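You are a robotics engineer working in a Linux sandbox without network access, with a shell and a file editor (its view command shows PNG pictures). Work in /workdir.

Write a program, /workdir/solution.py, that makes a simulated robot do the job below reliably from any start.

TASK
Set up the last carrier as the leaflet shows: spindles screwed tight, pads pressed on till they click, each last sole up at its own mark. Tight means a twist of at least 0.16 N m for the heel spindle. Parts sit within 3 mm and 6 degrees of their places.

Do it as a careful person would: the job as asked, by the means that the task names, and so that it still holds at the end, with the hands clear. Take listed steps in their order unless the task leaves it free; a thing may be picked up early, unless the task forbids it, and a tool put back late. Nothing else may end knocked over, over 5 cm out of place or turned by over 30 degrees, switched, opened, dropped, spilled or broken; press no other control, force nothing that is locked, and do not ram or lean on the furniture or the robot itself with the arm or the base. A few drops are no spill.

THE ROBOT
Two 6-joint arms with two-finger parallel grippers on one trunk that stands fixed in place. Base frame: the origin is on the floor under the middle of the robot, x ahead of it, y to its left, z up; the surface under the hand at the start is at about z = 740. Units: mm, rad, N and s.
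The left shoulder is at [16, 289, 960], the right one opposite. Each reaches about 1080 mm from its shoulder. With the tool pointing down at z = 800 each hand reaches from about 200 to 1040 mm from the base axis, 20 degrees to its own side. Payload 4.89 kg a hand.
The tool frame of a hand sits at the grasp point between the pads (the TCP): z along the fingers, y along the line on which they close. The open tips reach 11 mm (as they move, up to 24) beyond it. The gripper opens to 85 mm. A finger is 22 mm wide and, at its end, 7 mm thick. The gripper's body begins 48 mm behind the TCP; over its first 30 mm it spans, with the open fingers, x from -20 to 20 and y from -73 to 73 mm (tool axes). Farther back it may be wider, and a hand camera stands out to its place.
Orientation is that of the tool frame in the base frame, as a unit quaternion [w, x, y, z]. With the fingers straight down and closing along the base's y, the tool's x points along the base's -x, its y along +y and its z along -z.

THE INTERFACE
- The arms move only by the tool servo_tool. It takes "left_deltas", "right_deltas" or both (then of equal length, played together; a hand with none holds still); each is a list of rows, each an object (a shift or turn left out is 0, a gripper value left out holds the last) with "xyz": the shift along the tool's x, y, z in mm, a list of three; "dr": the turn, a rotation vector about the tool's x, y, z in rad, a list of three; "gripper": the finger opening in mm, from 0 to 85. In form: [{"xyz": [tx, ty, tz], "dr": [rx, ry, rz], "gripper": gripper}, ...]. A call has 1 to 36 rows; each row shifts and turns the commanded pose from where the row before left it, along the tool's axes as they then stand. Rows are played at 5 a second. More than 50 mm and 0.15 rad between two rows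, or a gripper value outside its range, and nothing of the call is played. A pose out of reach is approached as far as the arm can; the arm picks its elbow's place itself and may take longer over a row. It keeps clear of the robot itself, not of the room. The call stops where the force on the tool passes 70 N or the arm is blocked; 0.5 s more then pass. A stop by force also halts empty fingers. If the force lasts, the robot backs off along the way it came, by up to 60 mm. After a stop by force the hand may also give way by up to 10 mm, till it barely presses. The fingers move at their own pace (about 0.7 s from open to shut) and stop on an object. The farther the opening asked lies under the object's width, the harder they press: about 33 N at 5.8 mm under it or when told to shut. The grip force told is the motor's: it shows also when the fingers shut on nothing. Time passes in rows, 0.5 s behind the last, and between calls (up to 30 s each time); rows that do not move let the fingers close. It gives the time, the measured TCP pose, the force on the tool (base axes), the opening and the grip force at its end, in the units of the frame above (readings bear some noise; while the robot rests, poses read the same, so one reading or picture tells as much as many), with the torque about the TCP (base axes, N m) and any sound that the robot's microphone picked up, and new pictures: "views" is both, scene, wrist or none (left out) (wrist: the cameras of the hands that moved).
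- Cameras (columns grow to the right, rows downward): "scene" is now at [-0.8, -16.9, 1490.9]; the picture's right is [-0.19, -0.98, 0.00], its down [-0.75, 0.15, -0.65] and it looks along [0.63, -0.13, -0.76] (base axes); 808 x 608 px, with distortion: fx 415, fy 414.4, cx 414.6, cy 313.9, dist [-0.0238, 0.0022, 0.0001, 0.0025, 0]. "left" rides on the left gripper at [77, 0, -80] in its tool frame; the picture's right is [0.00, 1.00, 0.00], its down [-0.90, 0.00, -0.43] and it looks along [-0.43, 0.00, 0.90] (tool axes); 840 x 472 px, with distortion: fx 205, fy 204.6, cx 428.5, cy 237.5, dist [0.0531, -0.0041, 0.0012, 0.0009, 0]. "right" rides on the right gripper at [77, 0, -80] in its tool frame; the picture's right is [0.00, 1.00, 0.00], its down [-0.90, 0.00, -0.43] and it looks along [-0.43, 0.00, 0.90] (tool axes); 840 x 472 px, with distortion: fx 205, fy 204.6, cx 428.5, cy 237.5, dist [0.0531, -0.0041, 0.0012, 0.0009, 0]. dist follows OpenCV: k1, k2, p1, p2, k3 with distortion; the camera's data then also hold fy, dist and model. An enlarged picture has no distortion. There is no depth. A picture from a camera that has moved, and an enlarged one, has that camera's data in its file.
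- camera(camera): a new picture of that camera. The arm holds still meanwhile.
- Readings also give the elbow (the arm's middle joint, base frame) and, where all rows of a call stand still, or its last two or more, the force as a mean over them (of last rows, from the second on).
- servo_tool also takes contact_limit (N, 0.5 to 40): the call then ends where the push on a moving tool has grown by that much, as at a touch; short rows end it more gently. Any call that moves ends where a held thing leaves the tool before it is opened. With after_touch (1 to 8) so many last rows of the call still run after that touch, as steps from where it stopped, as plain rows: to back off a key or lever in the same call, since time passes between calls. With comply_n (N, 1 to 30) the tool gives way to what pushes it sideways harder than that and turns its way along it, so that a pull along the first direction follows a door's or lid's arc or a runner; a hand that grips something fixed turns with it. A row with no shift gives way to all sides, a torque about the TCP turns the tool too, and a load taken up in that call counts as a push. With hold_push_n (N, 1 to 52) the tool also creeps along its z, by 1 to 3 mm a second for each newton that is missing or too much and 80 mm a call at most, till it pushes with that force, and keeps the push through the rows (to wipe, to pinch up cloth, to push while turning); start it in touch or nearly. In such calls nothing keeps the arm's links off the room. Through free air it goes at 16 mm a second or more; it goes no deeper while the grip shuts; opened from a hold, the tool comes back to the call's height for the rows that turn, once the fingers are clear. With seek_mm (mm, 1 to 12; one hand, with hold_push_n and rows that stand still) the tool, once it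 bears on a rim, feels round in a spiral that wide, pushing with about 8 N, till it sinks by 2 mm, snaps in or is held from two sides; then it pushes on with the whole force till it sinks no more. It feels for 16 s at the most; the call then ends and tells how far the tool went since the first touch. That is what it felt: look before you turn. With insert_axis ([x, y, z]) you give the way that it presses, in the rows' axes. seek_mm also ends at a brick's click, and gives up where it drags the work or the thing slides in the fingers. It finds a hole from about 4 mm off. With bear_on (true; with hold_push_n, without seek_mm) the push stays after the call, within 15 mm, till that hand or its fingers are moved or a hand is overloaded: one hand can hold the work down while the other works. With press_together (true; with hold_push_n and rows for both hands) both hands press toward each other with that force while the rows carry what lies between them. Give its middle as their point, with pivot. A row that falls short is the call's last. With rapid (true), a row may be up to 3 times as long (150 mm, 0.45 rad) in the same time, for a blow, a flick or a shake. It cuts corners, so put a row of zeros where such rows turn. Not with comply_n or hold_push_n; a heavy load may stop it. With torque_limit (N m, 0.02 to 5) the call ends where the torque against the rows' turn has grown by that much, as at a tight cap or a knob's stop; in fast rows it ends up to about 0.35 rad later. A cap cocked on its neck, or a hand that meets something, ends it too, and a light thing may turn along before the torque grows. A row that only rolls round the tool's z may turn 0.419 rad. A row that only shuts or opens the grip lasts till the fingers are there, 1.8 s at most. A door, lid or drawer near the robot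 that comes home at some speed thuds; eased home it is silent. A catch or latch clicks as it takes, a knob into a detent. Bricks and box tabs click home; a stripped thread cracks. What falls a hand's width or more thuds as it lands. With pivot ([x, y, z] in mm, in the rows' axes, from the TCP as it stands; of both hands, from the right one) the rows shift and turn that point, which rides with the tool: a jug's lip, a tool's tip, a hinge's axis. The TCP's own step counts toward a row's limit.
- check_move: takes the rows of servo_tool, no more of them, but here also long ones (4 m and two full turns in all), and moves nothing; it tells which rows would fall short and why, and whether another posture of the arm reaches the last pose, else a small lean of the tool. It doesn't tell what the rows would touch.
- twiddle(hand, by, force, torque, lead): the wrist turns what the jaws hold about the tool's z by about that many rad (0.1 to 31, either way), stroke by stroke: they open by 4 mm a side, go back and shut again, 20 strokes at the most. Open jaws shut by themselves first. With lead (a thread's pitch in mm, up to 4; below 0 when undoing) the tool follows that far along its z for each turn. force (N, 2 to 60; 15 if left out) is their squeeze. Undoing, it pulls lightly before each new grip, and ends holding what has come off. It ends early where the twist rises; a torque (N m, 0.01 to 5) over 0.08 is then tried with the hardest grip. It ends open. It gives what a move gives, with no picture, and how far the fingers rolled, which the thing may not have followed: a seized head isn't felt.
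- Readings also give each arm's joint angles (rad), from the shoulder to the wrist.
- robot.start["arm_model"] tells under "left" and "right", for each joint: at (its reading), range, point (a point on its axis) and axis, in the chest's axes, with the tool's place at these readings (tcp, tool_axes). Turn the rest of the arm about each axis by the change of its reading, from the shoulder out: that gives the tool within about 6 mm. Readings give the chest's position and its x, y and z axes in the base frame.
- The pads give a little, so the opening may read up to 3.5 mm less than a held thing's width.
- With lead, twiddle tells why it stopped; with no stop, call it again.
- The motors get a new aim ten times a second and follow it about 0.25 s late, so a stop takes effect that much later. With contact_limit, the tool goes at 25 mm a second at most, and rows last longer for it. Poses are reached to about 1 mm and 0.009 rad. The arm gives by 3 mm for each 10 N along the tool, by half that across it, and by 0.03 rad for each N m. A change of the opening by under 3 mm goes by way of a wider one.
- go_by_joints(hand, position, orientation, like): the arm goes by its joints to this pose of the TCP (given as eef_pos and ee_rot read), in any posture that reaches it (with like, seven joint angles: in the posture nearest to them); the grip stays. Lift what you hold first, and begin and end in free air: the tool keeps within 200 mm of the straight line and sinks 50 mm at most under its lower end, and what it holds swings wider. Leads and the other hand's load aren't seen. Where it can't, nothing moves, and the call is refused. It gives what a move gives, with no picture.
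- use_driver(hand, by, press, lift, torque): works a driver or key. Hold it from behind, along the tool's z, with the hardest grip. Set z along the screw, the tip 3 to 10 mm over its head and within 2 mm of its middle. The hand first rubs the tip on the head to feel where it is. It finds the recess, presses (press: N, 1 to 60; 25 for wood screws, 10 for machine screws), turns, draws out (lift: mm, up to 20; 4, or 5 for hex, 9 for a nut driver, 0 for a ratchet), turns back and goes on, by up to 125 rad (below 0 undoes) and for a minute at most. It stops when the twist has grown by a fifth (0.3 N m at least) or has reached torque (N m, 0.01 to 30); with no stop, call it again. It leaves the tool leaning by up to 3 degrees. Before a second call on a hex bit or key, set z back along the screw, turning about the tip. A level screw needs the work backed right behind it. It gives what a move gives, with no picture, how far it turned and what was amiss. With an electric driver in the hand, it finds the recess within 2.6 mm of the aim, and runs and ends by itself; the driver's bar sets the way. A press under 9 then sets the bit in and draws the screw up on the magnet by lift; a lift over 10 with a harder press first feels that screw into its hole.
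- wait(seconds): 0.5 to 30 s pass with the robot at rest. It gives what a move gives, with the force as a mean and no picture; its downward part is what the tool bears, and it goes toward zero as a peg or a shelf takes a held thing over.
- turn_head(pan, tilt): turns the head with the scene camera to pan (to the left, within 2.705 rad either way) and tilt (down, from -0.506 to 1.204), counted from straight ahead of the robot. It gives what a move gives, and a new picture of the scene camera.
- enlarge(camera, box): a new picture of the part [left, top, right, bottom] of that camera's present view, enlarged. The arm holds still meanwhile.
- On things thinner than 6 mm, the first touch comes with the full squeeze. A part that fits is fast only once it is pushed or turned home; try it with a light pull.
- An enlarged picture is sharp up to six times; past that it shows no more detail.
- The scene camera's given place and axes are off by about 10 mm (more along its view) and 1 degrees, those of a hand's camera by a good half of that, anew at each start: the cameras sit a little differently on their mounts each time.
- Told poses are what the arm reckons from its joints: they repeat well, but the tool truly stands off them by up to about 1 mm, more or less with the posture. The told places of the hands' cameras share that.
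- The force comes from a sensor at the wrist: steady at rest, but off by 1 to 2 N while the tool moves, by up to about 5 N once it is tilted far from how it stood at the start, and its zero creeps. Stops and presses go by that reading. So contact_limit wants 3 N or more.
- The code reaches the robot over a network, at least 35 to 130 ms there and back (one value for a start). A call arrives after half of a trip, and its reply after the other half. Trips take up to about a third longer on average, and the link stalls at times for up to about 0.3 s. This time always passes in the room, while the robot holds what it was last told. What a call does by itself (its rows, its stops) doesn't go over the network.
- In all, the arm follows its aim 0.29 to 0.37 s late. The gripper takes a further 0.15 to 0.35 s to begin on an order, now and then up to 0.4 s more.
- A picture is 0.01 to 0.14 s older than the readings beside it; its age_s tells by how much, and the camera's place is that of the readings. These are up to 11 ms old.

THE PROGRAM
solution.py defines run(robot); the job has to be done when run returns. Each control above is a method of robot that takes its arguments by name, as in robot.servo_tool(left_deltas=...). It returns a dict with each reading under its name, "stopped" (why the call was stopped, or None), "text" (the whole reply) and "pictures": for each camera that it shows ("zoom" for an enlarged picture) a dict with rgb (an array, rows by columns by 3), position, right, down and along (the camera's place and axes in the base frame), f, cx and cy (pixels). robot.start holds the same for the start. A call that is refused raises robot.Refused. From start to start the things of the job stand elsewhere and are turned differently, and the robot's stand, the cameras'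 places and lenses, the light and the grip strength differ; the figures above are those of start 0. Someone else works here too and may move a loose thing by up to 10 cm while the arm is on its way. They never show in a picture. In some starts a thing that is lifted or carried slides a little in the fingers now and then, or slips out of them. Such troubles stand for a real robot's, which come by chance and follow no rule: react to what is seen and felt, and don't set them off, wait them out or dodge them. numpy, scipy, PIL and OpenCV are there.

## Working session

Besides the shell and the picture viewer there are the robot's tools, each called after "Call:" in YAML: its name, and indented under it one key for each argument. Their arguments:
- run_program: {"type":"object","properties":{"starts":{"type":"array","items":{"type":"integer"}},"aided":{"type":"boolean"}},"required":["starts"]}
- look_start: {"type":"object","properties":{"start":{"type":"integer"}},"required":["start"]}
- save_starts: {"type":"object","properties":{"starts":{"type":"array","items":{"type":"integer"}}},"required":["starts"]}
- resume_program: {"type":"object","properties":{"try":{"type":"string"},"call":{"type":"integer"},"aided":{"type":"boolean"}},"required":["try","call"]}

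Start 0 reads:
clock: 0.0
left_eef_pos: [548.8, 114.8, 997.4]
left_ee_rot: [0.0, 0.0, 1.0, 0.0]
left_contact_force: [0.0, 0.0, 0.0]
left_moment: [0.0, 0.0, 0.0]
left_opening: 85.3
left_gripper_force: 0.1
left_joint angles: [0.323, 0.22, 0.0, 1.703, 1.922, 1.571, 0.325]
left_elbow: [146.0, 384.1, 1375.1]
right_eef_pos: [575.1, -357.4, 1044.6]
right_ee_rot: [0.0, 0.0, 1.0, 0.0]
right_contact_force: [0.0, 0.0, 0.0]
right_moment: [0.0, 0.0, 0.0]
right_opening: 85.3
right_gripper_force: 0.1
right_joint angles: [-0.14, 0.051, 0.0, 1.773, 1.824, 1.571, -0.14]
right_elbow: [82.1, -416.0, 1384.3]
chest position: [0.1, -0.1, 960.0]
chest axes: [[1.0, -0.0002, 0.0], [0.0002, 1.0, 0.0], [0.0, 0.0, 1.0]]
head pan, tilt: [-0.195, 0.869]
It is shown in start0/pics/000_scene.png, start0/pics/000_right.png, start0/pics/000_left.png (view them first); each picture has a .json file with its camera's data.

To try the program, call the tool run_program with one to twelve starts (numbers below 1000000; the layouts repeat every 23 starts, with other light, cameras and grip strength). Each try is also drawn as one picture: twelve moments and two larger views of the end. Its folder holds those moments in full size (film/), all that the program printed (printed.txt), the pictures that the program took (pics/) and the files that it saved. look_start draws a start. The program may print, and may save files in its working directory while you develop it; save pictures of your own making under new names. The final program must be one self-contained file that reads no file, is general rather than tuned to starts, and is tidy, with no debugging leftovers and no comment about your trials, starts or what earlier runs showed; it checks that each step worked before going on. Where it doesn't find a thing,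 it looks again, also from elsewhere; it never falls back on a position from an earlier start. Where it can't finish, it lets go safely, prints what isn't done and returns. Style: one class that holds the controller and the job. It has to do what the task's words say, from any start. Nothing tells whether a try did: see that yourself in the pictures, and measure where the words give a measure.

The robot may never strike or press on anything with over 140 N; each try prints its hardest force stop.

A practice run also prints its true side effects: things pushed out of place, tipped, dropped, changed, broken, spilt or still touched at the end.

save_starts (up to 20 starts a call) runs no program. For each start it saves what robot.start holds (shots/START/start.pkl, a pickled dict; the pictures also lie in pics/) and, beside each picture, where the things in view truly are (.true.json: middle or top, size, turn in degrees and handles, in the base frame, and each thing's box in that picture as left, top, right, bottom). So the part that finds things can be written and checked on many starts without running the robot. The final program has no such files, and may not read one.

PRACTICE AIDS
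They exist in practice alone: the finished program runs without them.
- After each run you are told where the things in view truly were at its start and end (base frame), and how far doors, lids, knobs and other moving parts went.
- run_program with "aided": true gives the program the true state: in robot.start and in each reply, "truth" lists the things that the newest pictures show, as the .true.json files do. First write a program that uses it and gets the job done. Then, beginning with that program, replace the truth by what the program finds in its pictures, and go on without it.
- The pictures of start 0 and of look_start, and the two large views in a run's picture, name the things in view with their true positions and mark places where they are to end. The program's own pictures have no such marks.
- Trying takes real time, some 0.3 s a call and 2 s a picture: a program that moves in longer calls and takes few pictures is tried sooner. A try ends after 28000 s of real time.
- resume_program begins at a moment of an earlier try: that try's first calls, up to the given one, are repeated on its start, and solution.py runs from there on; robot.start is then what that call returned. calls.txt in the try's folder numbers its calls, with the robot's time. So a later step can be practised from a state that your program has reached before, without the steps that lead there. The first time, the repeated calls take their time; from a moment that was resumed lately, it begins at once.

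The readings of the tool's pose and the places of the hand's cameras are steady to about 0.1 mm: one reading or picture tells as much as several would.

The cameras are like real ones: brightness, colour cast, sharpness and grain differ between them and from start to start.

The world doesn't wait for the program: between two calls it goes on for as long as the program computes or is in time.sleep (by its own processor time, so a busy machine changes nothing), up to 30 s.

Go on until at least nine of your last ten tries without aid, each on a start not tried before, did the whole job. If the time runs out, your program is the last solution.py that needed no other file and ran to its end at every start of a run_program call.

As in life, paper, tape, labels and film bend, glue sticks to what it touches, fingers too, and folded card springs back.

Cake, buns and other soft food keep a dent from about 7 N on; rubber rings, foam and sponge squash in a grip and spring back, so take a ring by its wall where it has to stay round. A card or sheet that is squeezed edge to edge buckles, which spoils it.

```bash
cd /workdir; ls -laR . | head -50; cat start0/pics/*.json; nproc; free -g; python3 -c "import cv2, scipy, numpy; print(cv2.__version__, scipy.__version__, numpy.__version__)"; pip list 2>/dev/null
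```

```text
.:
total 16
drwxr-xr-x  4 agent agent 4096 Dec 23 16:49 .
drwxr-xr-x 22 root  root  4096 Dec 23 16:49 ..
drwxr-xr-x  2 agent agent 4096 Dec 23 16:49 pics
drwxr-xr-x  3 agent agent 4096 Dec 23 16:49 start0

./pics:
total 8
drwxr-xr-x 2 agent agent 4096 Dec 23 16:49 .
drwxr-xr-x 4 agent agent 4096 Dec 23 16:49 ..

./start0:
total 12
drwxr-xr-x 3 agent agent 4096 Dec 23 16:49 .
drwxr-xr-x 4 agent agent 4096 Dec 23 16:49 ..
drwxr-xr-x 2 agent agent 4096 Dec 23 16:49 pics

./start0/pics:
total 1732
drwxr-xr-x 2 agent agent   4096 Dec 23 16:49 .
drwxr-xr-x 3 agent agent   4096 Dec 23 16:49 ..
-rw-r--r-- 1 agent agent    271 Jan  1  1970 000_left.json
-rw-r--r-- 1 agent agent 556806 Jan  1  1970 000_left.png
-rw-r--r-- 1 agent agent    273 Jan  1  1970 000_right.json
-rw-r--r-- 1 agent agent 569496 Jan  1  1970 000_right.png
-rw-r--r-- 1 agent agent    274 Jan  1  1970 000_scene.json
-rw-r--r-- 1 agent agent 621290 Jan  1  1970 000_scene.png
{"position": [471.5, 114.3, 1077.3], "right": [-0.0023, 1.0, 0.0005], "down": [0.9036, 0.0019, 0.4285], "along": [0.4285, 0.0015, -0.9036], "f": 205.0, "cx": 428.5, "cy": 237.5, "fy": 204.6, "dist": [0.0531, -0.0041, 0.0012, 0.0009, 0], "model": "radial", "age_s": 0.044}{"position": [498.5, -358.4, 1121.9], "right": [-0.0015, 1.0, -0.0001], "down": [0.9029, 0.0013, 0.4298], "along": [0.4298, 0.0005, -0.9029], "f": 205.0, "cx": 428.5, "cy": 237.5, "fy": 204.6, "dist": [0.0531, -0.0041, 0.0012, 0.0009, 0], "model": "radial", "age_s": 0.027}{"position": [-0.8, -16.9, 1490.9], "right": [-0.1949, -0.9808, 0.0], "down": [-0.7493, 0.1489, -0.6453], "along": [0.6329, -0.1258, -0.7639], "f": 415.0, "cx": 414.6, "cy": 313.9, "fy": 414.4, "dist": [-0.0238, 0.0022, 0.0001, 0.0025, 0], "model": "radial", "age_s": 0.031}2
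               total        used        free      shared  buff/cache   available
Mem:               3           0           3           0           0           3
Swap:              0           0           0
4.12.0 1.16.1 2.3.5
```

View /workdir/start0/pics/000_scene.png

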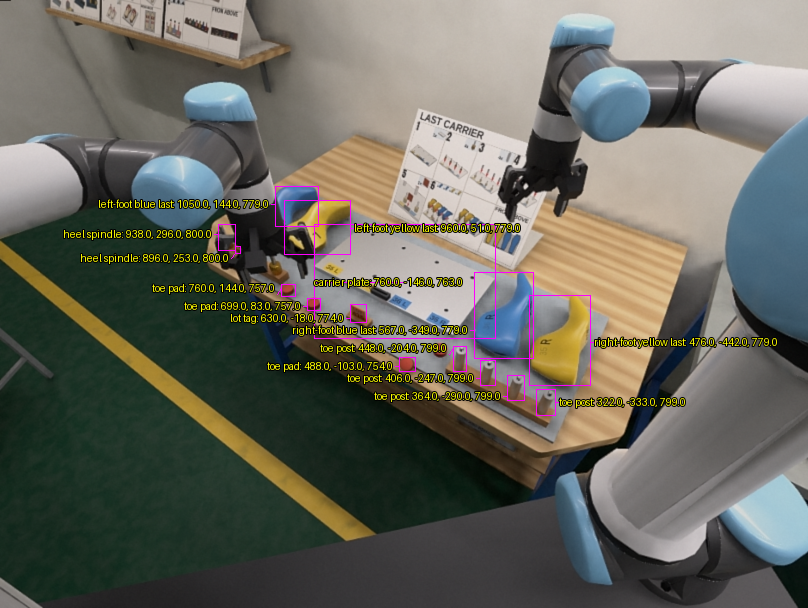

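View /workdir/start0/pics/000_right.png

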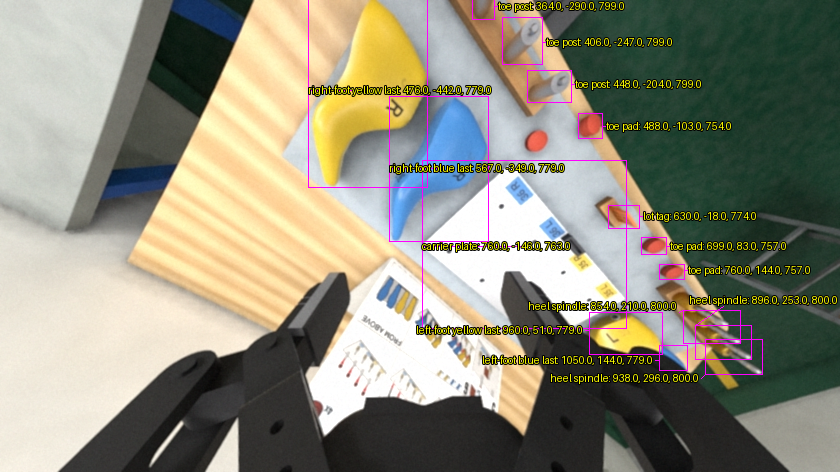

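View /workdir/start0/pics/000_left.png

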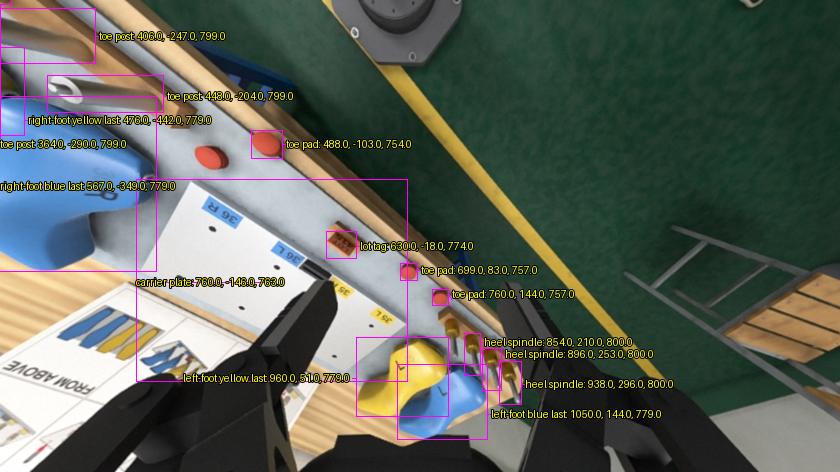

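Call:
save_starts:
  starts: [0,1,2,3,4,5,6,7,8,9,10,11]

```text
shots/0: start.pkl, pics/000_scene.true.json, pics/000_right.true.json, pics/000_left.true.json
shots/1: start.pkl, pics/000_scene.true.json, pics/000_right.true.json, pics/000_left.true.json
shots/2: start.pkl, pics/000_scene.true.json, pics/000_right.true.json, pics/000_left.true.json
shots/3: start.pkl, pics/000_scene.true.json, pics/000_right.true.json, pics/000_left.true.json
shots/4: start.pkl, pics/000_scene.true.json, pics/000_right.true.json, pics/000_left.true.json
shots/5: start.pkl, pics/000_scene.true.json, pics/000_right.true.json, pics/000_left.true.json
shots/6: start.pkl, pics/000_scene.true.json, pics/000_right.true.json, pics/000_left.true.json
shots/7: start.pkl, pics/000_scene.true.json, pics/000_right.true.json, pics/000_left.true.json
shots/8: start.pkl, pics/000_scene.true.json, pics/000_right.true.json, pics/000_left.true.json
shots/9: start.pkl, pics/000_scene.true.json, pics/000_right.true.json, pics/000_left.true.json
shots/10: start.pkl, pics/000_scene.true.json, pics/000_right.true.json, pics/000_left.true.json
shots/11: start.pkl, pics/000_scene.true.json, pics/000_right.true.json, pics/000_left.true.json
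```

Call:
look_start:
  start: 1

```text
clock: 0.0
left_eef_pos: [396.8, 614.7, 997.3]
left_ee_rot: [0.001, 0.0, 1.0, 0.0]
left_contact_force: [0.0, 0.0, 0.0]
left_moment: [0.0, 0.0, 0.0]
left_opening: 85.1
left_gripper_force: 0.1
left_joint angles: [-0.876, -0.248, 0.0, 2.164, 1.918, 1.569, -0.876]
left_elbow: [-1.1, 336.1, 1372.0]
right_eef_pos: [637.4, -256.0, 1070.2]
right_ee_rot: [0.0, 0.0, 1.0, 0.0]
right_contact_force: [0.0, 0.0, 0.0]
right_moment: [0.0, 0.0, 0.0]
right_opening: 85.1
right_gripper_force: 0.0
right_joint angles: [0.052, 0.232, 0.0, 1.496, 1.728, 1.571, 0.052]
right_elbow: [156.9, -407.8, 1374.0]
chest position: [-0.0, -0.0, 960.0]
chest axes: [[1.0, -0.0002, 0.0], [0.0002, 1.0, 0.0], [0.0, 0.0, 1.0]]
head pan, tilt: [-0.136, 0.887]
pictures: runs/002_start1/pics/000_scene.png, runs/002_start1/pics/000_right.png, runs/002_start1/pics/000_left.png
```

```bash
cd /workdir; python3 -c "
import pickle, json
s=pickle.load(open('shots/0/start.pkl','rb'))
for k,v in s.items():
    if k=='pictures':
        for c,p in v.items(): print(c,{a:(b if a!='rgb' else b.shape) for a,b in p.items()})
    else: print(k,':',v)
"; for f in shots/0/pics/*.true.json; do echo $f; cat $f; echo; done
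```

```text
stopped : None
text : clock: 0.0
left_eef_pos: [548.8, 114.8, 997.4]
left_ee_rot: [0.0, 0.0, 1.0, 0.0]
left_contact_force: [0.0, 0.0, 0.0]
left_moment: [0.0, 0.0, 0.0]
left_opening: 85.3
left_gripper_force: 0.1
left_joint angles: [0.323, 0.22, 0.0, 1.703, 1.922, 1.571, 0.325]
left_elbow: [146.0, 384.1, 1375.1]
right_eef_pos: [575.1, -357.4, 1044.6]
right_ee_rot: [0.0, 0.0, 1.0, 0.0]
right_contact_force: [0.0, 0.0, 0.0]
right_moment: [0.0, 0.0, 0.0]
right_opening: 85.3
right_gripper_force: 0.1
right_joint angles: [-0.14, 0.051, 0.0, 1.773, 1.824, 1.571, -0.14]
right_elbow: [82.1, -416.0, 1384.3]
chest position: [0.1, -0.1, 960.0]
chest axes: [[1.0, -0.0002, 0.0], [0.0002, 1.0, 0.0], [0.0, 0.0, 1.0]]
head pan, tilt: [-0.195, 0.869]
clock : 0.0
left_eef_pos : [548.8, 114.8, 997.4]
left_ee_rot : [0.0, 0.0, 1.0, 0.0]
left_contact_force : [0.0, 0.0, 0.0]
left_moment : [0.0, 0.0, 0.0]
left_opening : 85.3
left_gripper_force : 0.1
left_joint angles : [0.323, 0.22, 0.0, 1.703, 1.922, 1.571, 0.325]
left_elbow : [146.0, 384.1, 1375.1]
right_eef_pos : [575.1, -357.4, 1044.6]
right_ee_rot : [0.0, 0.0, 1.0, 0.0]
right_contact_force : [0.0, 0.0, 0.0]
right_moment : [0.0, 0.0, 0.0]
right_opening : 85.3
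right_gripper_force : 0.1
right_joint angles : [-0.14, 0.051, 0.0, 1.773, 1.824, 1.571, -0.14]
right_elbow : [82.1, -416.0, 1384.3]
chest position : [0.1, -0.1, 960.0]
chest axes : [[1.0, -0.0002, 0.0], [0.0002, 1.0, 0.0], [0.0, 0.0, 1.0]]
head pan, tilt : [-0.195, 0.869]
scene {'position': array([-8.0000e-01, -1.6900e+01,  1.4909e+03]), 'right': array([-0.1949, -0.9808,  0.    ]), 'down': array([-0.7493,  0.1489, -0.6453]), 'along': array([ 0.6329, -0.1258, -0.7639]), 'f': 415.0, 'cx': 414.6, 'cy': 313.9, 'fy': 414.4, 'dist': array([-0.0238,  0.0022,  0.0001,  0.0025,  0.    ]), 'model': 'radial', 'age_s': 0.031, 'rgb': (608, 808, 3)}
right {'position': array([ 498.5, -358.4, 1121.9]), 'right': array([-1.5e-03,  1.0e+00, -1.0e-04]), 'down': array([0.9029, 0.0013, 0.4298]), 'along': array([ 4.298e-01,  5.000e-04, -9.029e-01]), 'f': 205.0, 'cx': 428.5, 'cy': 237.5, 'fy': 204.6, 'dist': array([ 0.0531, -0.0041,  0.0012,  0.0009,  0.    ]), 'model': 'radial', 'age_s': 0.027, 'rgb': (472, 840, 3)}
left {'position': array([ 471.5,  114.3, 1077.3]), 'right': array([-2.3e-03,  1.0e+00,  5.0e-04]), 'down': array([0.9036, 0.0019, 0.4285]), 'along': array([ 0.4285,  0.0015, -0.9036]), 'f': 205.0, 'cx': 428.5, 'cy': 237.5, 'fy': 204.6, 'dist': array([ 0.0531, -0.0041,  0.0012,  0.0009,  0.    ]), 'model': 'radial', 'age_s': 0.044, 'rgb': (472, 840, 3)}
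arm_model : {'left': {'at': [0.32358, 0.22026, 0.0, 1.70257, 1.92196, 1.57115, 0.32463], 'range': [[-2.96706, 2.96706], [-1.65806, 1.95477], [0.0, 0.0], [0.03491, 2.86234], [-1.15192, 4.76475], [-2.96706, 2.96706], [-3.05433, 3.05433]], 'point': [[60.0, 420.0, 0.0], [16.1, 289.2, 0.0], [16.1, 289.2, 0.0], [145.8, 383.8, 414.7], [494.7, 266.9, 279.5], [454.3, 146.4, 279.5], [549.0, 114.7, 179.4]], 'axis': [[0.0, 0.0, -1.0], [0.3179, 0.9481, 0.0], [0.0, 0.0, 0.0], [0.3179, 0.9481, 0.0], [-0.3179, -0.9481, 0.0], [0.9481, -0.3179, -0.001], [0.0009, -0.0006, 1.0]], 'slides': [False, False, False, False, False, False, False], 'tcp': [548.9, 114.8, 37.4], 'tool_axes': [[-1.0, -0.001, 0.0009], [-0.001, 1.0, 0.0006], [-0.0009, 0.0006, -1.0]]}, 'right': {'at': [-0.13998, 0.05096, 0.0, 1.77273, 1.82439, 1.57062, -0.13998], 'range': [[-2.96706, 2.96706], [-1.65806, 1.95477], [0.0, 0.0], [0.03491, 2.86234], [-1.15192, 4.76475], [-2.96706, 2.96706], [-3.05433, 3.05433]], 'point': [[60.0, -420.0, 0.0], [79.3, -283.4, 0.0], [79.3, -283.4, 0.0], [82.4, -416.1, 424.4], [458.2, -469.1, 326.4], [476.0, -343.3, 326.4], [575.1, -357.2, 226.5]], 'axis': [[0.0, 0.0, 1.0], [0.1395, 0.9902, 0.0], [0.0, 0.0, 0.0], [0.1395, 0.9902, 0.0], [-0.1395, -0.9902, 0.0], [-0.9902, 0.1395, -0.0008], [0.0008, 0.0001, -1.0]], 'slides': [False, False, False, False, False, False, False], 'tcp': [575.2, -357.2, 84.4], 'tool_axes': [[-1.0, 0.0, -0.0008], [0.0, 1.0, 0.0001], [0.0008, 0.0001, -1.0]]}}
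shots/0/pics/000_left.true.json
{"time_s": 0.0, "things": [{"name": "carrier plate", "centre": [760.0, -146.0, 763.0], "size": [410.0, 215.0, 28.0], "yaw": -134.0, "tilt": 0, "foot_top_z": [749.0, 777.0], "box": [136, 179, 407, 381]}, {"name": "toe post", "centre": [448.0, -204.0, 799.0], "size": [20.0, 20.0, 82.0], "yaw": -134.0, "tilt": 0, "foot_top_z": [758.0, 840.0], "box": [47, 75, 163, 112]}, {"name": "left-foot yellow last", "centre": [960.0, 51.0, 779.0], "size": [223.0, 84.0, 100.0], "yaw": -52.0, "tilt": 102, "foot_top_z": [715.0, 842.0], "box": [356, 337, 448, 416]}, {"name": "toe post", "centre": [406.0, -247.0, 799.0], "size": [20.0, 20.0, 82.0], "yaw": -134.0, "tilt": 0, "foot_top_z": [758.0, 840.0], "box": [-33, 8, 95, 63]}, {"name": "right-foot yellow last", "centre": [476.0, -442.0, 779.0], "size": [223.0, 84.0, 100.0], "yaw": -37.0, "tilt": 102, "foot_top_z": [715.0, 842.0], "box": [-31, 47, 24, 135]}, {"name": "toe post", "centre": [364.0, -290.0, 799.0], "size": [20.0, 20.0, 82.0], "yaw": -134.0, "tilt": 0, "foot_top_z": [758.0, 840.0], "box": [-34, -22, 11, 4]}, {"name": "left-foot blue last", "centre": [1050.0, 144.0, 779.0], "size": [229.0, 85.0, 100.0], "yaw": -52.0, "tilt": 102, "foot_top_z": [715.0, 844.0], "box": [397, 364, 487, 439]}, {"name": "toe post", "centre": [322.0, -333.0, 799.0], "size": [20.0, 20.0, 82.0], "yaw": -134.0, "tilt": 0, "foot_top_z": [758.0, 840.0]}, {"name": "right-foot blue last", "centre": [567.0, -349.0, 779.0], "size": [229.0, 85.0, 100.0], "yaw": -37.0, "tilt": 102, "foot_top_z": [715.0, 844.0], "box": [-29, 96, 156, 271]}, {"name": "lot tag", "centre": [630.0, -18.0, 774.0], "size": [40.0, 4.0, 46.0], "yaw": -134.0, "tilt": 0, "foot_top_z": [751.0, 797.0], "box": [326, 231, 356, 258]}, {"name": "heel spindle", "centre":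 [938.0, 296.0, 800.0], "size": [28.0, 28.0, 82.0], "yaw": -134.0, "tilt": 0, "foot_top_z": [759.0, 841.0], "box": [499, 361, 521, 404]}, {"name": "toe pad", "centre": [760.0, 144.0, 757.0], "size": [30.0, 30.0, 16.0], "yaw": 146.0, "tilt": 0, "foot_top_z": [749.0, 765.0], "box": [432, 289, 448, 305]}, {"name": "heel spindle", "centre": [896.0, 253.0, 800.0], "size": [28.0, 28.0, 82.0], "yaw": -134.0, "tilt": 0, "foot_top_z": [759.0, 841.0], "box": [482, 348, 501, 390]}, {"name": "toe pad", "centre": [699.0, 83.0, 757.0], "size": [30.0, 30.0, 16.0], "yaw": -12.0, "tilt": 0, "foot_top_z": [749.0, 765.0], "box": [400, 263, 417, 280]}, {"name": "heel spindle", "centre": [854.0, 210.0, 800.0], "size": [28.0, 28.0, 82.0], "yaw": -134.0, "tilt": 0, "foot_top_z": [759.0, 841.0], "box": [464, 333, 480, 375]}, {"name": "toe pad", "centre": [488.0, -103.0, 754.0], "size": [30.0, 30.0, 16.0], "yaw": -82.0, "tilt": 31, "foot_top_z": [737.0, 772.0], "box": [251, 130, 282, 158]}]}
shots/0/pics/000_right.true.json
{"time_s": 0.0, "things": [{"name": "carrier plate", "centre": [760.0, -146.0, 763.0], "size": [410.0, 215.0, 28.0], "yaw": -134.0, "tilt": 0, "foot_top_z": [749.0, 777.0], "box": [422, 160, 626, 328]}, {"name": "toe post", "centre": [448.0, -204.0, 799.0], "size": [20.0, 20.0, 82.0], "yaw": -134.0, "tilt": 0, "foot_top_z": [758.0, 840.0], "box": [527, 70, 571, 102]}, {"name": "left-foot yellow last", "centre": [960.0, 51.0, 779.0], "size": [223.0, 84.0, 100.0], "yaw": -52.0, "tilt": 102, "foot_top_z": [715.0, 842.0], "box": [589, 312, 662, 354]}, {"name": "toe post", "centre": [406.0, -247.0, 799.0], "size": [20.0, 20.0, 82.0], "yaw": -134.0, "tilt": 0, "foot_top_z": [758.0, 840.0], "box": [502, 17, 542, 64]}, {"name": "right-foot yellow last", "centre": [476.0, -442.0, 779.0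], "size": [223.0, 84.0, 100.0], "yaw": -37.0, "tilt": 102, "foot_top_z": [715.0, 842.0], "box": [308, -3, 427, 187]}, {"name": "toe post", "centre": [364.0, -290.0, 799.0], "size": [20.0, 20.0, 82.0], "yaw": -134.0, "tilt": 0, "foot_top_z": [758.0, 840.0], "box": [472, -1, 494, 19]}, {"name": "left-foot blue last", "centre": [1050.0, 144.0, 779.0], "size": [229.0, 85.0, 100.0], "yaw": -52.0, "tilt": 102, "foot_top_z": [715.0, 844.0], "box": [659, 345, 687, 370]}, {"name": "toe post", "centre": [322.0, -333.0, 799.0], "size": [20.0, 20.0, 82.0], "yaw": -134.0, "tilt": 0, "foot_top_z": [758.0, 840.0]}, {"name": "right-foot blue last", "centre": [567.0, -349.0, 779.0], "size": [229.0, 85.0, 100.0], "yaw": -37.0, "tilt": 102, "foot_top_z": [715.0, 844.0], "box": [389, 96, 488, 241]}, {"name": "lot tag", "centre": [630.0, -18.0, 774.0], "size": [40.0, 4.0, 46.0], "yaw": -134.0, "tilt": 0, "foot_top_z": [751.0, 797.0], "box": [608, 205, 639, 228]}, {"name": "heel spindle", "centre": [938.0, 296.0, 800.0], "size": [28.0, 28.0, 82.0], "yaw": -134.0, "tilt": 0, "foot_top_z": [759.0, 841.0], "box": [705, 339, 762, 374]}, {"name": "toe pad", "centre": [760.0, 144.0, 757.0], "size": [30.0, 30.0, 16.0], "yaw": 146.0, "tilt": 0, "foot_top_z": [749.0, 765.0], "box": [659, 264, 684, 279]}, {"name": "heel spindle", "centre": [896.0, 253.0, 800.0], "size": [28.0, 28.0, 82.0], "yaw": -134.0, "tilt": 0, "foot_top_z": [759.0, 841.0], "box": [695, 325, 751, 359]}, {"name": "toe pad", "centre": [699.0, 83.0, 757.0], "size": [30.0, 30.0, 16.0], "yaw": -12.0, "tilt": 0, "foot_top_z": [749.0, 765.0], "box": [641, 237, 666, 254]}, {"name": "heel spindle", "centre": [854.0, 210.0, 800.0], "size": [28.0, 28.0, 82.0], "yaw": -134.0, "tilt": 0, "foot_top_z": [759.0, 841.0], "box": [683, 310, 740, 343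]}, {"name": "toe pad", "centre": [488.0, -103.0, 754.0], "size": [30.0, 30.0, 16.0], "yaw": -82.0, "tilt": 31, "foot_top_z": [737.0, 772.0], "box": [578, 113, 602, 138]}]}
shots/0/pics/000_scene.true.json
{"time_s": 0.0, "things": [{"name": "carrier plate", "centre": [760.0, -146.0, 763.0], "size": [410.0, 215.0, 28.0], "yaw": -134.0, "tilt": 0, "foot_top_z": [749.0, 777.0], "box": [314, 224, 495, 338]}, {"name": "toe post", "centre": [448.0, -204.0, 799.0], "size": [20.0, 20.0, 82.0], "yaw": -134.0, "tilt": 0, "foot_top_z": [758.0, 840.0], "box": [453, 346, 466, 371]}, {"name": "left-foot yellow last", "centre": [960.0, 51.0, 779.0], "size": [223.0, 84.0, 100.0], "yaw": -52.0, "tilt": 102, "foot_top_z": [715.0, 842.0], "box": [284, 200, 350, 254]}, {"name": "toe post", "centre": [406.0, -247.0, 799.0], "size": [20.0, 20.0, 82.0], "yaw": -134.0, "tilt": 0, "foot_top_z": [758.0, 840.0], "box": [480, 360, 495, 385]}, {"name": "right-foot yellow last", "centre": [476.0, -442.0, 779.0], "size": [223.0, 84.0, 100.0], "yaw": -37.0, "tilt": 102, "foot_top_z": [715.0, 842.0], "box": [529, 295, 590, 385]}, {"name": "toe post", "centre": [364.0, -290.0, 799.0], "size": [20.0, 20.0, 82.0], "yaw": -134.0, "tilt": 0, "foot_top_z": [758.0, 840.0], "box": [507, 375, 524, 400]}, {"name": "left-foot blue last", "centre": [1050.0, 144.0, 779.0], "size": [229.0, 85.0, 100.0], "yaw": -52.0, "tilt": 102, "foot_top_z": [715.0, 844.0], "box": [275, 186, 318, 226]}, {"name": "toe post", "centre": [322.0, -333.0, 799.0], "size": [20.0, 20.0, 82.0], "yaw": -134.0, "tilt": 0, "foot_top_z": [758.0, 840.0], "box": [536, 389, 555, 415]}, {"name": "right-foot blue last", "centre": [567.0, -349.0, 779.0], "size": [229.0, 85.0, 100.0], "yaw": -37.0, "tilt": 102, "foot_top_z": [715.0, 844.0], "box": [474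, 272, 533, 358]}, {"name": "lot tag", "centre": [630.0, -18.0, 774.0], "size": [40.0, 4.0, 46.0], "yaw": -134.0, "tilt": 0, "foot_top_z": [751.0, 797.0], "box": [350, 304, 366, 322]}, {"name": "heel spindle", "centre": [938.0, 296.0, 800.0], "size": [28.0, 28.0, 82.0], "yaw": -134.0, "tilt": 0, "foot_top_z": [759.0, 841.0], "box": [218, 224, 235, 250]}, {"name": "toe pad", "centre": [760.0, 144.0, 757.0], "size": [30.0, 30.0, 16.0], "yaw": 146.0, "tilt": 0, "foot_top_z": [749.0, 765.0], "box": [281, 284, 295, 296]}, {"name": "heel spindle", "centre": [896.0, 253.0, 800.0], "size": [28.0, 28.0, 82.0], "yaw": -134.0, "tilt": 0, "foot_top_z": [759.0, 841.0], "box": [235, 246, 240, 253]}, {"name": "toe pad", "centre": [699.0, 83.0, 757.0], "size": [30.0, 30.0, 16.0], "yaw": -12.0, "tilt": 0, "foot_top_z": [749.0, 765.0], "box": [307, 298, 320, 310]}, {"name": "heel spindle", "centre": [854.0, 210.0, 800.0], "size": [28.0, 28.0, 82.0], "yaw": -134.0, "tilt": 0, "foot_top_z": [759.0, 841.0]}, {"name": "toe pad", "centre": [488.0, -103.0, 754.0], "size": [30.0, 30.0, 16.0], "yaw": -82.0, "tilt": 31, "foot_top_z": [737.0, 772.0], "box": [399, 357, 415, 371]}]}
```

```bash
cd /workdir; python3 -c "
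import cv2, numpy as np
ims=[cv2.imread(f'shots/{i}/pics/000_scene.png') for i in range(12)]
for k in range(2):
    m=np.vstack([np.hstack(ims[k*6+j*2:k*6+j*2+2]) for j in range(3)])
    cv2.imwrite(f'pics/m{k}.png',m)
"
```

```text
(no output)
```

View /workdir/pics/m0.png

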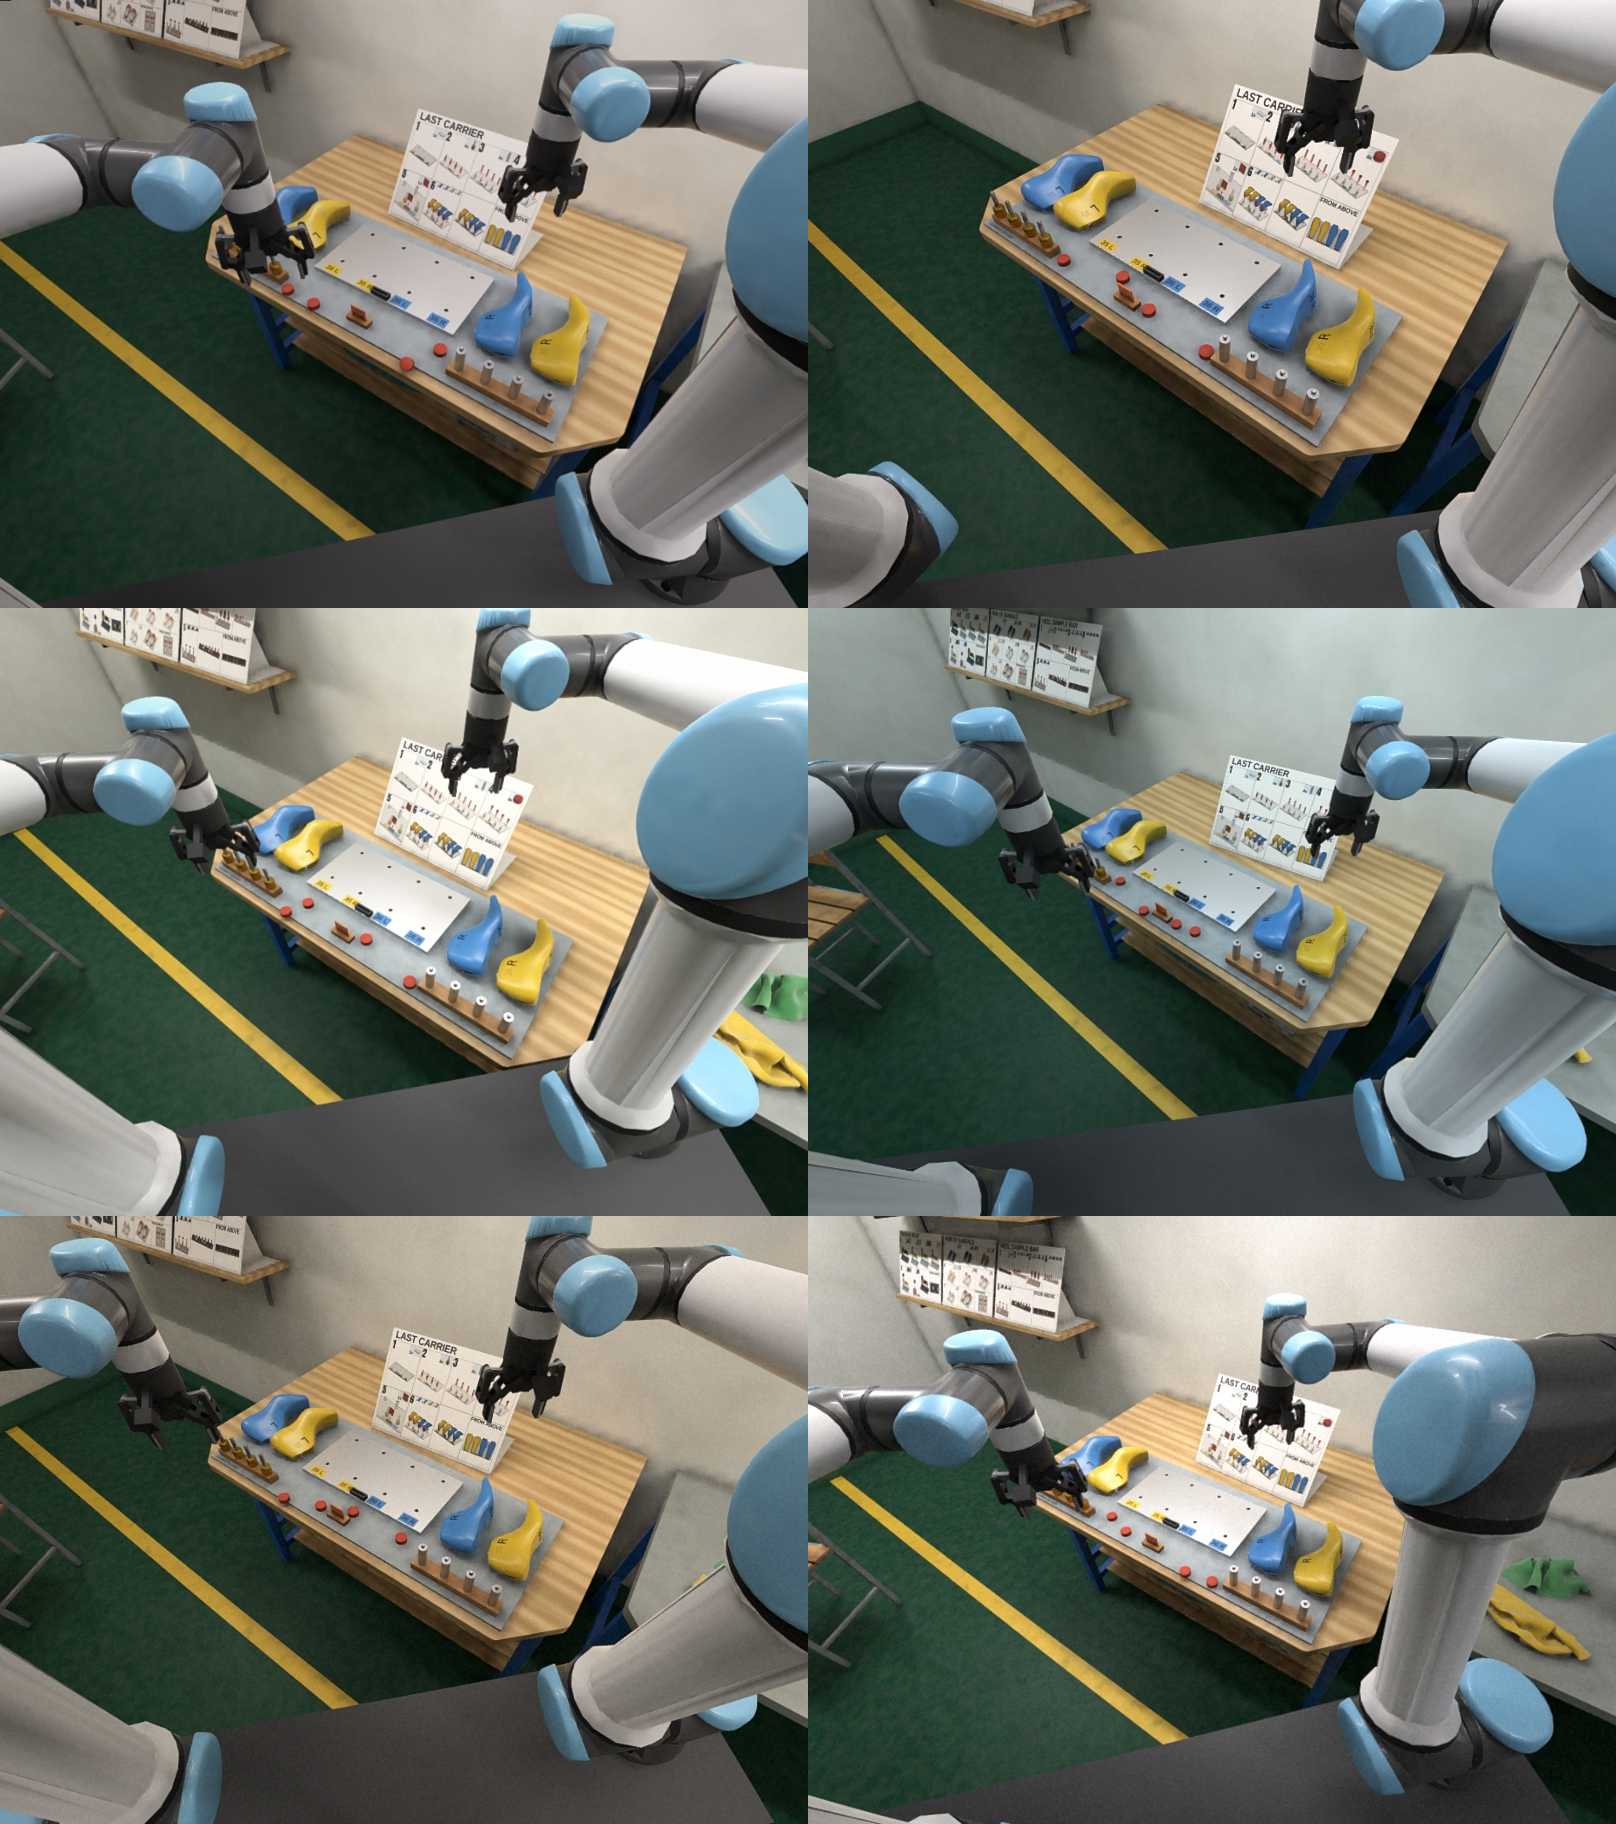

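```bash
cd /workdir; cat > solution.py <<'EOF'
import numpy as np
def run(robot):
    r = robot.servo_tool(right_deltas=[{"xyz":[20,-25,-10]}]*8, views="scene")
    print(r["text"])
    r = robot.enlarge(camera="scene", box=[385,75,600,275])
    print(r["text"])
    for b in ([410,95,500,165],[480,105,590,185],[390,150,480,230],[450,170,560,260]):
        r = robot.enlarge(camera="scene", box=b)
    r = robot.enlarge(camera="scene", box=[270,190,490,330])
    r = robot.enlarge(camera="scene", box=[170,140,340,270])
    r = robot.enlarge(camera="scene", box=[380,250,590,450])
    r = robot.enlarge(camera="scene", box=[295,250,385,320])
    print(r.keys())
    print(r['truth'])
EOF
```

```text
(no output)
```

Call:
run_program:
  starts: [1]
  aided: true

```text
start 1: the program ran to its end; ended at 4 s after 10 calls; force stops 0; side effects: none; picture: runs/003_start1/film.png
truly, at the start (base frame, mm): carrier plate middle [797.0, -33.0, 763.0], turned -135.0 degrees; toe post middle [484.0, -88.0, 799.0], turned -135.0 degrees; left-foot yellow last middle [998.0, 162.0, 779.0], turned -53.0 degrees; toe post middle [441.0, -130.0, 799.0], turned -135.0 degrees; right-foot yellow last middle [509.0, -326.0, 779.0], turned -37.0 degrees; toe post middle [399.0, -173.0, 799.0], turned -135.0 degrees; left-foot blue last middle [1090.0, 254.0, 779.0], turned -53.0 degrees; toe post middle [356.0, -215.0, 799.0], turned -135.0 degrees; right-foot blue last middle [602.0, -234.0, 779.0], turned -37.0 degrees; lot tag middle [668.0, 96.0, 774.0], turned -135.0 degrees; heel spindle middle [979.0, 407.0, 800.0], turned -135.0 degrees; toe pad middle [810.0, 242.0, 757.0], turned 56.0 degrees; heel spindle middle [936.0, 365.0, 800.0], turned -135.0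 degrees; toe pad middle [737.0, 106.0, 757.0], turned -18.0 degrees; heel spindle middle [894.0, 322.0, 800.0], turned -135.0 degrees; toe pad middle [633.0, 51.0, 757.0], turned 104.0 degrees
truly, at the end (base frame, mm): carrier plate middle [797.0, -33.0, 763.0], turned -135.0 degrees; toe post middle [484.0, -88.0, 799.0], turned -135.0 degrees; left-foot yellow last middle [998.0, 162.0, 779.0], turned -53.0 degrees; toe post middle [441.0, -130.0, 799.0], turned -135.0 degrees; right-foot yellow last middle [509.0, -326.0, 779.0], turned -37.0 degrees; toe post middle [399.0, -173.0, 799.0], turned -135.0 degrees; left-foot blue last middle [1090.0, 254.0, 779.0], turned -53.0 degrees; toe post middle [356.0, -215.0, 799.0], turned -135.0 degrees; right-foot blue last middle [602.0, -234.0, 779.0], turned -37.0 degrees; lot tag middle [668.0, 96.0, 774.0], turned -135.0 degrees; heel spindle middle [979.0, 407.0, 800.0], turned -135.0 degrees; toe pad middle [810.0, 242.0, 757.0], turned 56.0 degrees; heel spindle middle [936.0, 365.0, 800.0], turned -135.0 degrees; toe pad middle [737.0, 106.0, 757.0], turned -18.0 degrees; heel spindle middle [894.0, 322.0, 800.0], turned -135.0 degrees; toe pad middle [633.0, 51.0, 757.0], turned 104.0 degrees
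], [0.0, 0.0, 1.0]]
head pan, tilt: [-0.136, 0.887]
3.01 times; it has an f, cx and cy of its own
dict_keys(['stopped', 'text', '8.66 times; it has an f, cx and cy of its own', 'truth', 'pictures'])
[{'name': 'carrier plate', 'centre': [797.0, -33.0, 763.0], 'size': [410.0, 215.0, 28.0], 'yaw': -135.0, 'tilt': 0, 'foot_top_z': [749.0, 777.0]}, {'name': 'toe post', 'centre': [484.0, -88.0, 799.0], 'size': [20.0, 20.0, 82.0], 'yaw': -135.0, 'tilt': 0, 'foot_top_z': [758.0, 840.0]}, {'name': 'left-foot yellow last', 'centre': [998.0, 162.0, 779.0], 'size': [223.0, 84.0, 100.0], 'yaw': -53.0, 'tilt': 102, 'foot_top_z': [715.0, 842.0]}, {'name': 'toe post', 'centre': [441.0, -130.0, 799.0], 'size': [20.0, 20.0, 82.0], 'yaw': -135.0, 'tilt': 0, 'foot_top_z': [758.0, 840.0]}, {'name': 'right-foot yellow last', 'centre': [509.0, -326.0, 779.0], 'size': [223.0, 84.0, 100.0], 'yaw': -37.0, 'tilt': 102, 'foot_top_z': [715.0, 842.0]}, {'name': 'toe post', 'centre': [399.0, -173.0, 799.0], 'size': [20.0, 20.0, 82.0], 'yaw': -135.0, 'tilt': 0, 'foot_top_z': [758.0, 840.0]}, {'name': 'left-foot blue last', 'centre': [1090.0, 254.0, 779.0], 'size': [229.0, 85.0, 100.0], 'yaw': -53.0, 'tilt': 102, 'foot_top_z': [715.0, 844.0]}, {'name': 'toe post', 'centre': [356.0, -215.0, 799.0], 'size': [20.0, 20.0, 82.0], 'yaw': -135.0, 'tilt': 0, 'foot_top_z': [758.0, 840.0]}, {'name': 'right-foot blue last', 'centre': [602.0, -234.0, 779.0], 'size': [229.0, 85.0, 100.0], 'yaw': -37.0, 'tilt': 102, 'foot_top_z': [715.0, 844.0]}, {'name': 'lot tag', 'centre': [668.0, 96.0, 774.0], 'size': [40.0, 4.0, 46.0], 'yaw': -135.0, 'tilt': 0, 'foot_top_z': [751.0, 797.0]}, {'name': 'heel spindle', 'centre': [979.0, 407.0, 800.0], 'size': [28.0, 28.0, 82.0], 'yaw': -135.0, 'tilt': 0, 'foot_top_z': [759.0, 841.0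]}, {'name': 'toe pad', 'centre': [810.0, 242.0, 757.0], 'size': [30.0, 30.0, 16.0], 'yaw': 56.0, 'tilt': 0, 'foot_top_z': [749.0, 765.0]}, {'name': 'heel spindle', 'centre': [936.0, 365.0, 800.0], 'size': [28.0, 28.0, 82.0], 'yaw': -135.0, 'tilt': 0, 'foot_top_z': [759.0, 841.0]}, {'name': 'toe pad', 'centre': [737.0, 106.0, 757.0], 'size': [30.0, 30.0, 16.0], 'yaw': -18.0, 'tilt': 0, 'foot_top_z': [749.0, 765.0]}, {'name': 'heel spindle', 'centre': [894.0, 322.0, 800.0], 'size': [28.0, 28.0, 82.0], 'yaw': -135.0, 'tilt': 0, 'foot_top_z': [759.0, 841.0]}, {'name': 'toe pad', 'centre': [633.0, 51.0, 757.0], 'size': [30.0, 30.0, 16.0], 'yaw': 104.0, 'tilt': 0, 'foot_top_z': [749.0, 765.0]}]
```

```bash
cd /workdir; ls runs/003_start1 runs/003_start1/pics; cat runs/003_start1/calls.txt; cat runs/003_start1/printed.txt | head -60; cat runs/003_start1/pics/002*.json
```

```text
runs/003_start1:
calls.txt
film
film.png
pics
printed.txt
solution.py

runs/003_start1/pics:
000_left.json
000_left.png
000_right.json
000_right.png
000_scene.json
000_scene.png
001_scene.json
001_scene.png
002_zoom.json
002_zoom.png
003_zoom.json
003_zoom.png
004_zoom.json
004_zoom.png
005_zoom.json
005_zoom.png
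006_zoom.json
006_zoom.png
007_zoom.json
007_zoom.png
008_zoom.json
008_zoom.png
009_zoom.json
009_zoom.png
010_zoom.json
010_zoom.png
1 2.4 s servo_tool
2 2.5 s enlarge
3 2.6 s enlarge
4 2.8 s enlarge
5 2.9 s enlarge
6 3.0 s enlarge
7 3.2 s enlarge
8 3.3 s enlarge
9 3.4 s enlarge
10 3.6 s enlarge
clock: 2.4
left_eef_pos: [396.8, 614.6, 997.3]
left_ee_rot: [0.001, 0.0, 1.0, 0.0]
left_contact_force: [0.9, -0.7, 0.2]
left_moment: [0.11, 0.13, 0.0]
left_opening: 85.1
left_gripper_force: 0.0
left_joint angles: [-0.876, -0.248, 0.0, 2.164, 1.918, 1.569, -0.874]
left_elbow: [-1.1, 336.1, 1372.0]
right_eef_pos: [477.1, -455.9, 1150.2]
right_ee_rot: [0.002, 0.0, 1.0, 0.001]
right_contact_force: [0.1, 0.1, -0.5]
right_moment: [-0.01, 0.04, 0.0]
right_opening: 85.1
right_gripper_force: 0.1
right_joint angles: [-0.414, -0.227, 0.0, 1.752, 1.527, 1.567, -0.414]
right_elbow: [-24.9, -375.1, 1374.1]
right joints allow a turn about the tool's z of: [3.316, -2.618]
chest position: [-0.0, -0.0, 960.0]
chest axes: [[1.0, -0.0001, 0.0], [0.0001, 1.0, 0.0], [0.0, 0.0, 1.0]]
head pan, tilt: [-0.136, 0.887]
3.01 times; it has an f, cx and cy of its own
dict_keys(['stopped', 'text', '8.66 times; it has an f, cx and cy of its own', 'truth', 'pictures'])
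[{'name': 'carrier plate', 'centre': [797.0, -33.0, 763.0], 'size': [410.0, 215.0, 28.0], 'yaw': -135.0, 'tilt': 0, 'foot_top_z': [749.0, 777.0]}, {'name': 'toe post', 'centre': [484.0, -88.0, 799.0], 'size': [20.0, 20.0, 82.0], 'yaw': -135.0, 'tilt': 0, 'foot_top_z': [758.0, 840.0]}, {'name': 'left-foot yellow last', 'centre': [998.0, 162.0, 779.0], 'size': [223.0, 84.0, 100.0], 'yaw': -53.0, 'tilt': 102, 'foot_top_z': [715.0, 842.0]}, {'name': 'toe post', 'centre': [441.0, -130.0, 799.0], 'size': [20.0, 20.0, 82.0], 'yaw': -135.0, 'tilt': 0, 'foot_top_z': [758.0, 840.0]}, {'name': 'right-foot yellow last', 'centre': [509.0, -326.0, 779.0], 'size': [223.0, 84.0, 100.0], 'yaw': -37.0, 'tilt': 102, 'foot_top_z': [715.0, 842.0]}, {'name': 'toe post', 'centre': [399.0, -173.0, 799.0], 'size': [20.0, 20.0, 82.0], 'yaw': -135.0, 'tilt': 0, 'foot_top_z': [758.0, 840.0]}, {'name': 'left-foot blue last', 'centre': [1090.0, 254.0, 779.0], 'size': [229.0, 85.0, 100.0], 'yaw': -53.0, 'tilt': 102, 'foot_top_z': [715.0, 844.0]}, {'name': 'toe post', 'centre': [356.0, -215.0, 799.0], 'size': [20.0, 20.0, 82.0], 'yaw': -135.0, 'tilt': 0, 'foot_top_z': [758.0, 840.0]}, {'name': 'right-foot blue last', 'centre': [602.0, -234.0, 779.0], 'size': [229.0, 85.0, 100.0], 'yaw': -37.0, 'tilt': 102, 'foot_top_z': [715.0, 844.0]}, {'name': 'lot tag', 'centre': [668.0, 96.0, 774.0], 'size': [40.0, 4.0, 46.0], 'yaw': -135.0, 'tilt': 0, 'foot_top_z': [751.0, 797.0]}, {'name': 'heel spindle', 'centre': [979.0, 407.0, 800.0], 'size': [28.0, 28.0, 82.0], 'yaw': -135.0, 'tilt': 0, 'foot_top_z': [759.0, 841.0]}, {'name': 'toe pad', 'centre': [810.0, 242.0, 757.0], 'size': [30.0, 30.0, 16.0], 'yaw': 56.0, 'tilt': 0, 'foot_top_z': [749.0, 765.0]}, {'name': 'heel spindle', 'centre': [936.0, 365.0, 800.0], 'size':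 [28.0, 28.0, 82.0], 'yaw': -135.0, 'tilt': 0, 'foot_top_z': [759.0, 841.0]}, {'name': 'toe pad', 'centre': [737.0, 106.0, 757.0], 'size': [30.0, 30.0, 16.0], 'yaw': -18.0, 'tilt': 0, 'foot_top_z': [749.0, 765.0]}, {'name': 'heel spindle', 'centre': [894.0, 322.0, 800.0], 'size': [28.0, 28.0, 82.0], 'yaw': -135.0, 'tilt': 0, 'foot_top_z': [759.0, 841.0]}, {'name': 'toe pad', 'centre': [633.0, 51.0, 757.0], 'size': [30.0, 30.0, 16.0], 'yaw': 104.0, 'tilt': 0, 'foot_top_z': [749.0, 765.0]}]
{"position": [-1.0, -11.7, 1489.3], "right": [-0.1363, -0.9907, 0.0], "down": [-0.7682, 0.1057, -0.6315], "along": [0.6256, -0.0861, -0.7754], "f": 1341.2, "cx": 168.5, "cy": 726.5, "age_s": 0.049}
```

View /workdir/runs/003_start1/pics/002_zoom.png

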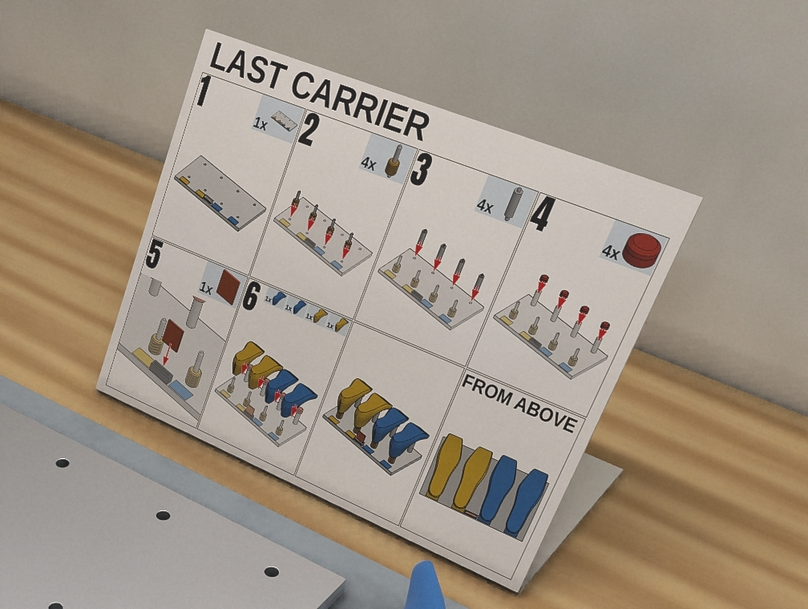

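```bash
cd /workdir; python3 -c "
import cv2, numpy as np
def mont(fs,out,cols=2):
    ims=[cv2.imread(f) for f in fs]
    h=max(i.shape[0] for i in ims); w=max(i.shape[1] for i in ims)
    rows=(len(ims)+cols-1)//cols
    m=np.zeros((rows*h,cols*w,3),np.uint8)
    for k,i in enumerate(ims): m[k//cols*h:k//cols*h+i.shape[0],k%cols*w:k%cols*w+i.shape[1]]=i
    cv2.imwrite(out,m)
mont([f'runs/003_start1/pics/00{i}_zoom.png' for i in (3,4,5,6)],'pics/a.png')
mont([f'runs/003_start1/pics/0{i:02d}_zoom.png' for i in (7,8,9,10)],'pics/b.png')
"
cat > mont.py <<'EOF'
import cv2, numpy as np, sys
def mont(fs,out,cols=2,scale=1.0):
    ims=[cv2.imread(f) if isinstance(f,str) else f for f in fs]
    if scale!=1: ims=[cv2.resize(i,None,fx=scale,fy=scale,interpolation=cv2.INTER_AREA if scale<1 else cv2.INTER_CUBIC) for i in ims]
    h=max(i.shape[0] for i in ims); w=max(i.shape[1] for i in ims)
    rows=(len(ims)+cols-1)//cols
    m=np.zeros((rows*h,cols*w,3),np.uint8)
    for k,i in enumerate(ims): m[k//cols*h:k//cols*h+i.shape[0],k%cols*w:k%cols*w+i.shape[1]]=i
    cv2.imwrite(out,m)
if __name__=='__main__':
    mont(sys.argv[4:],sys.argv[1],int(sys.argv[2]),float(sys.argv[3]))
EOF
```

```text
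(no output)
```

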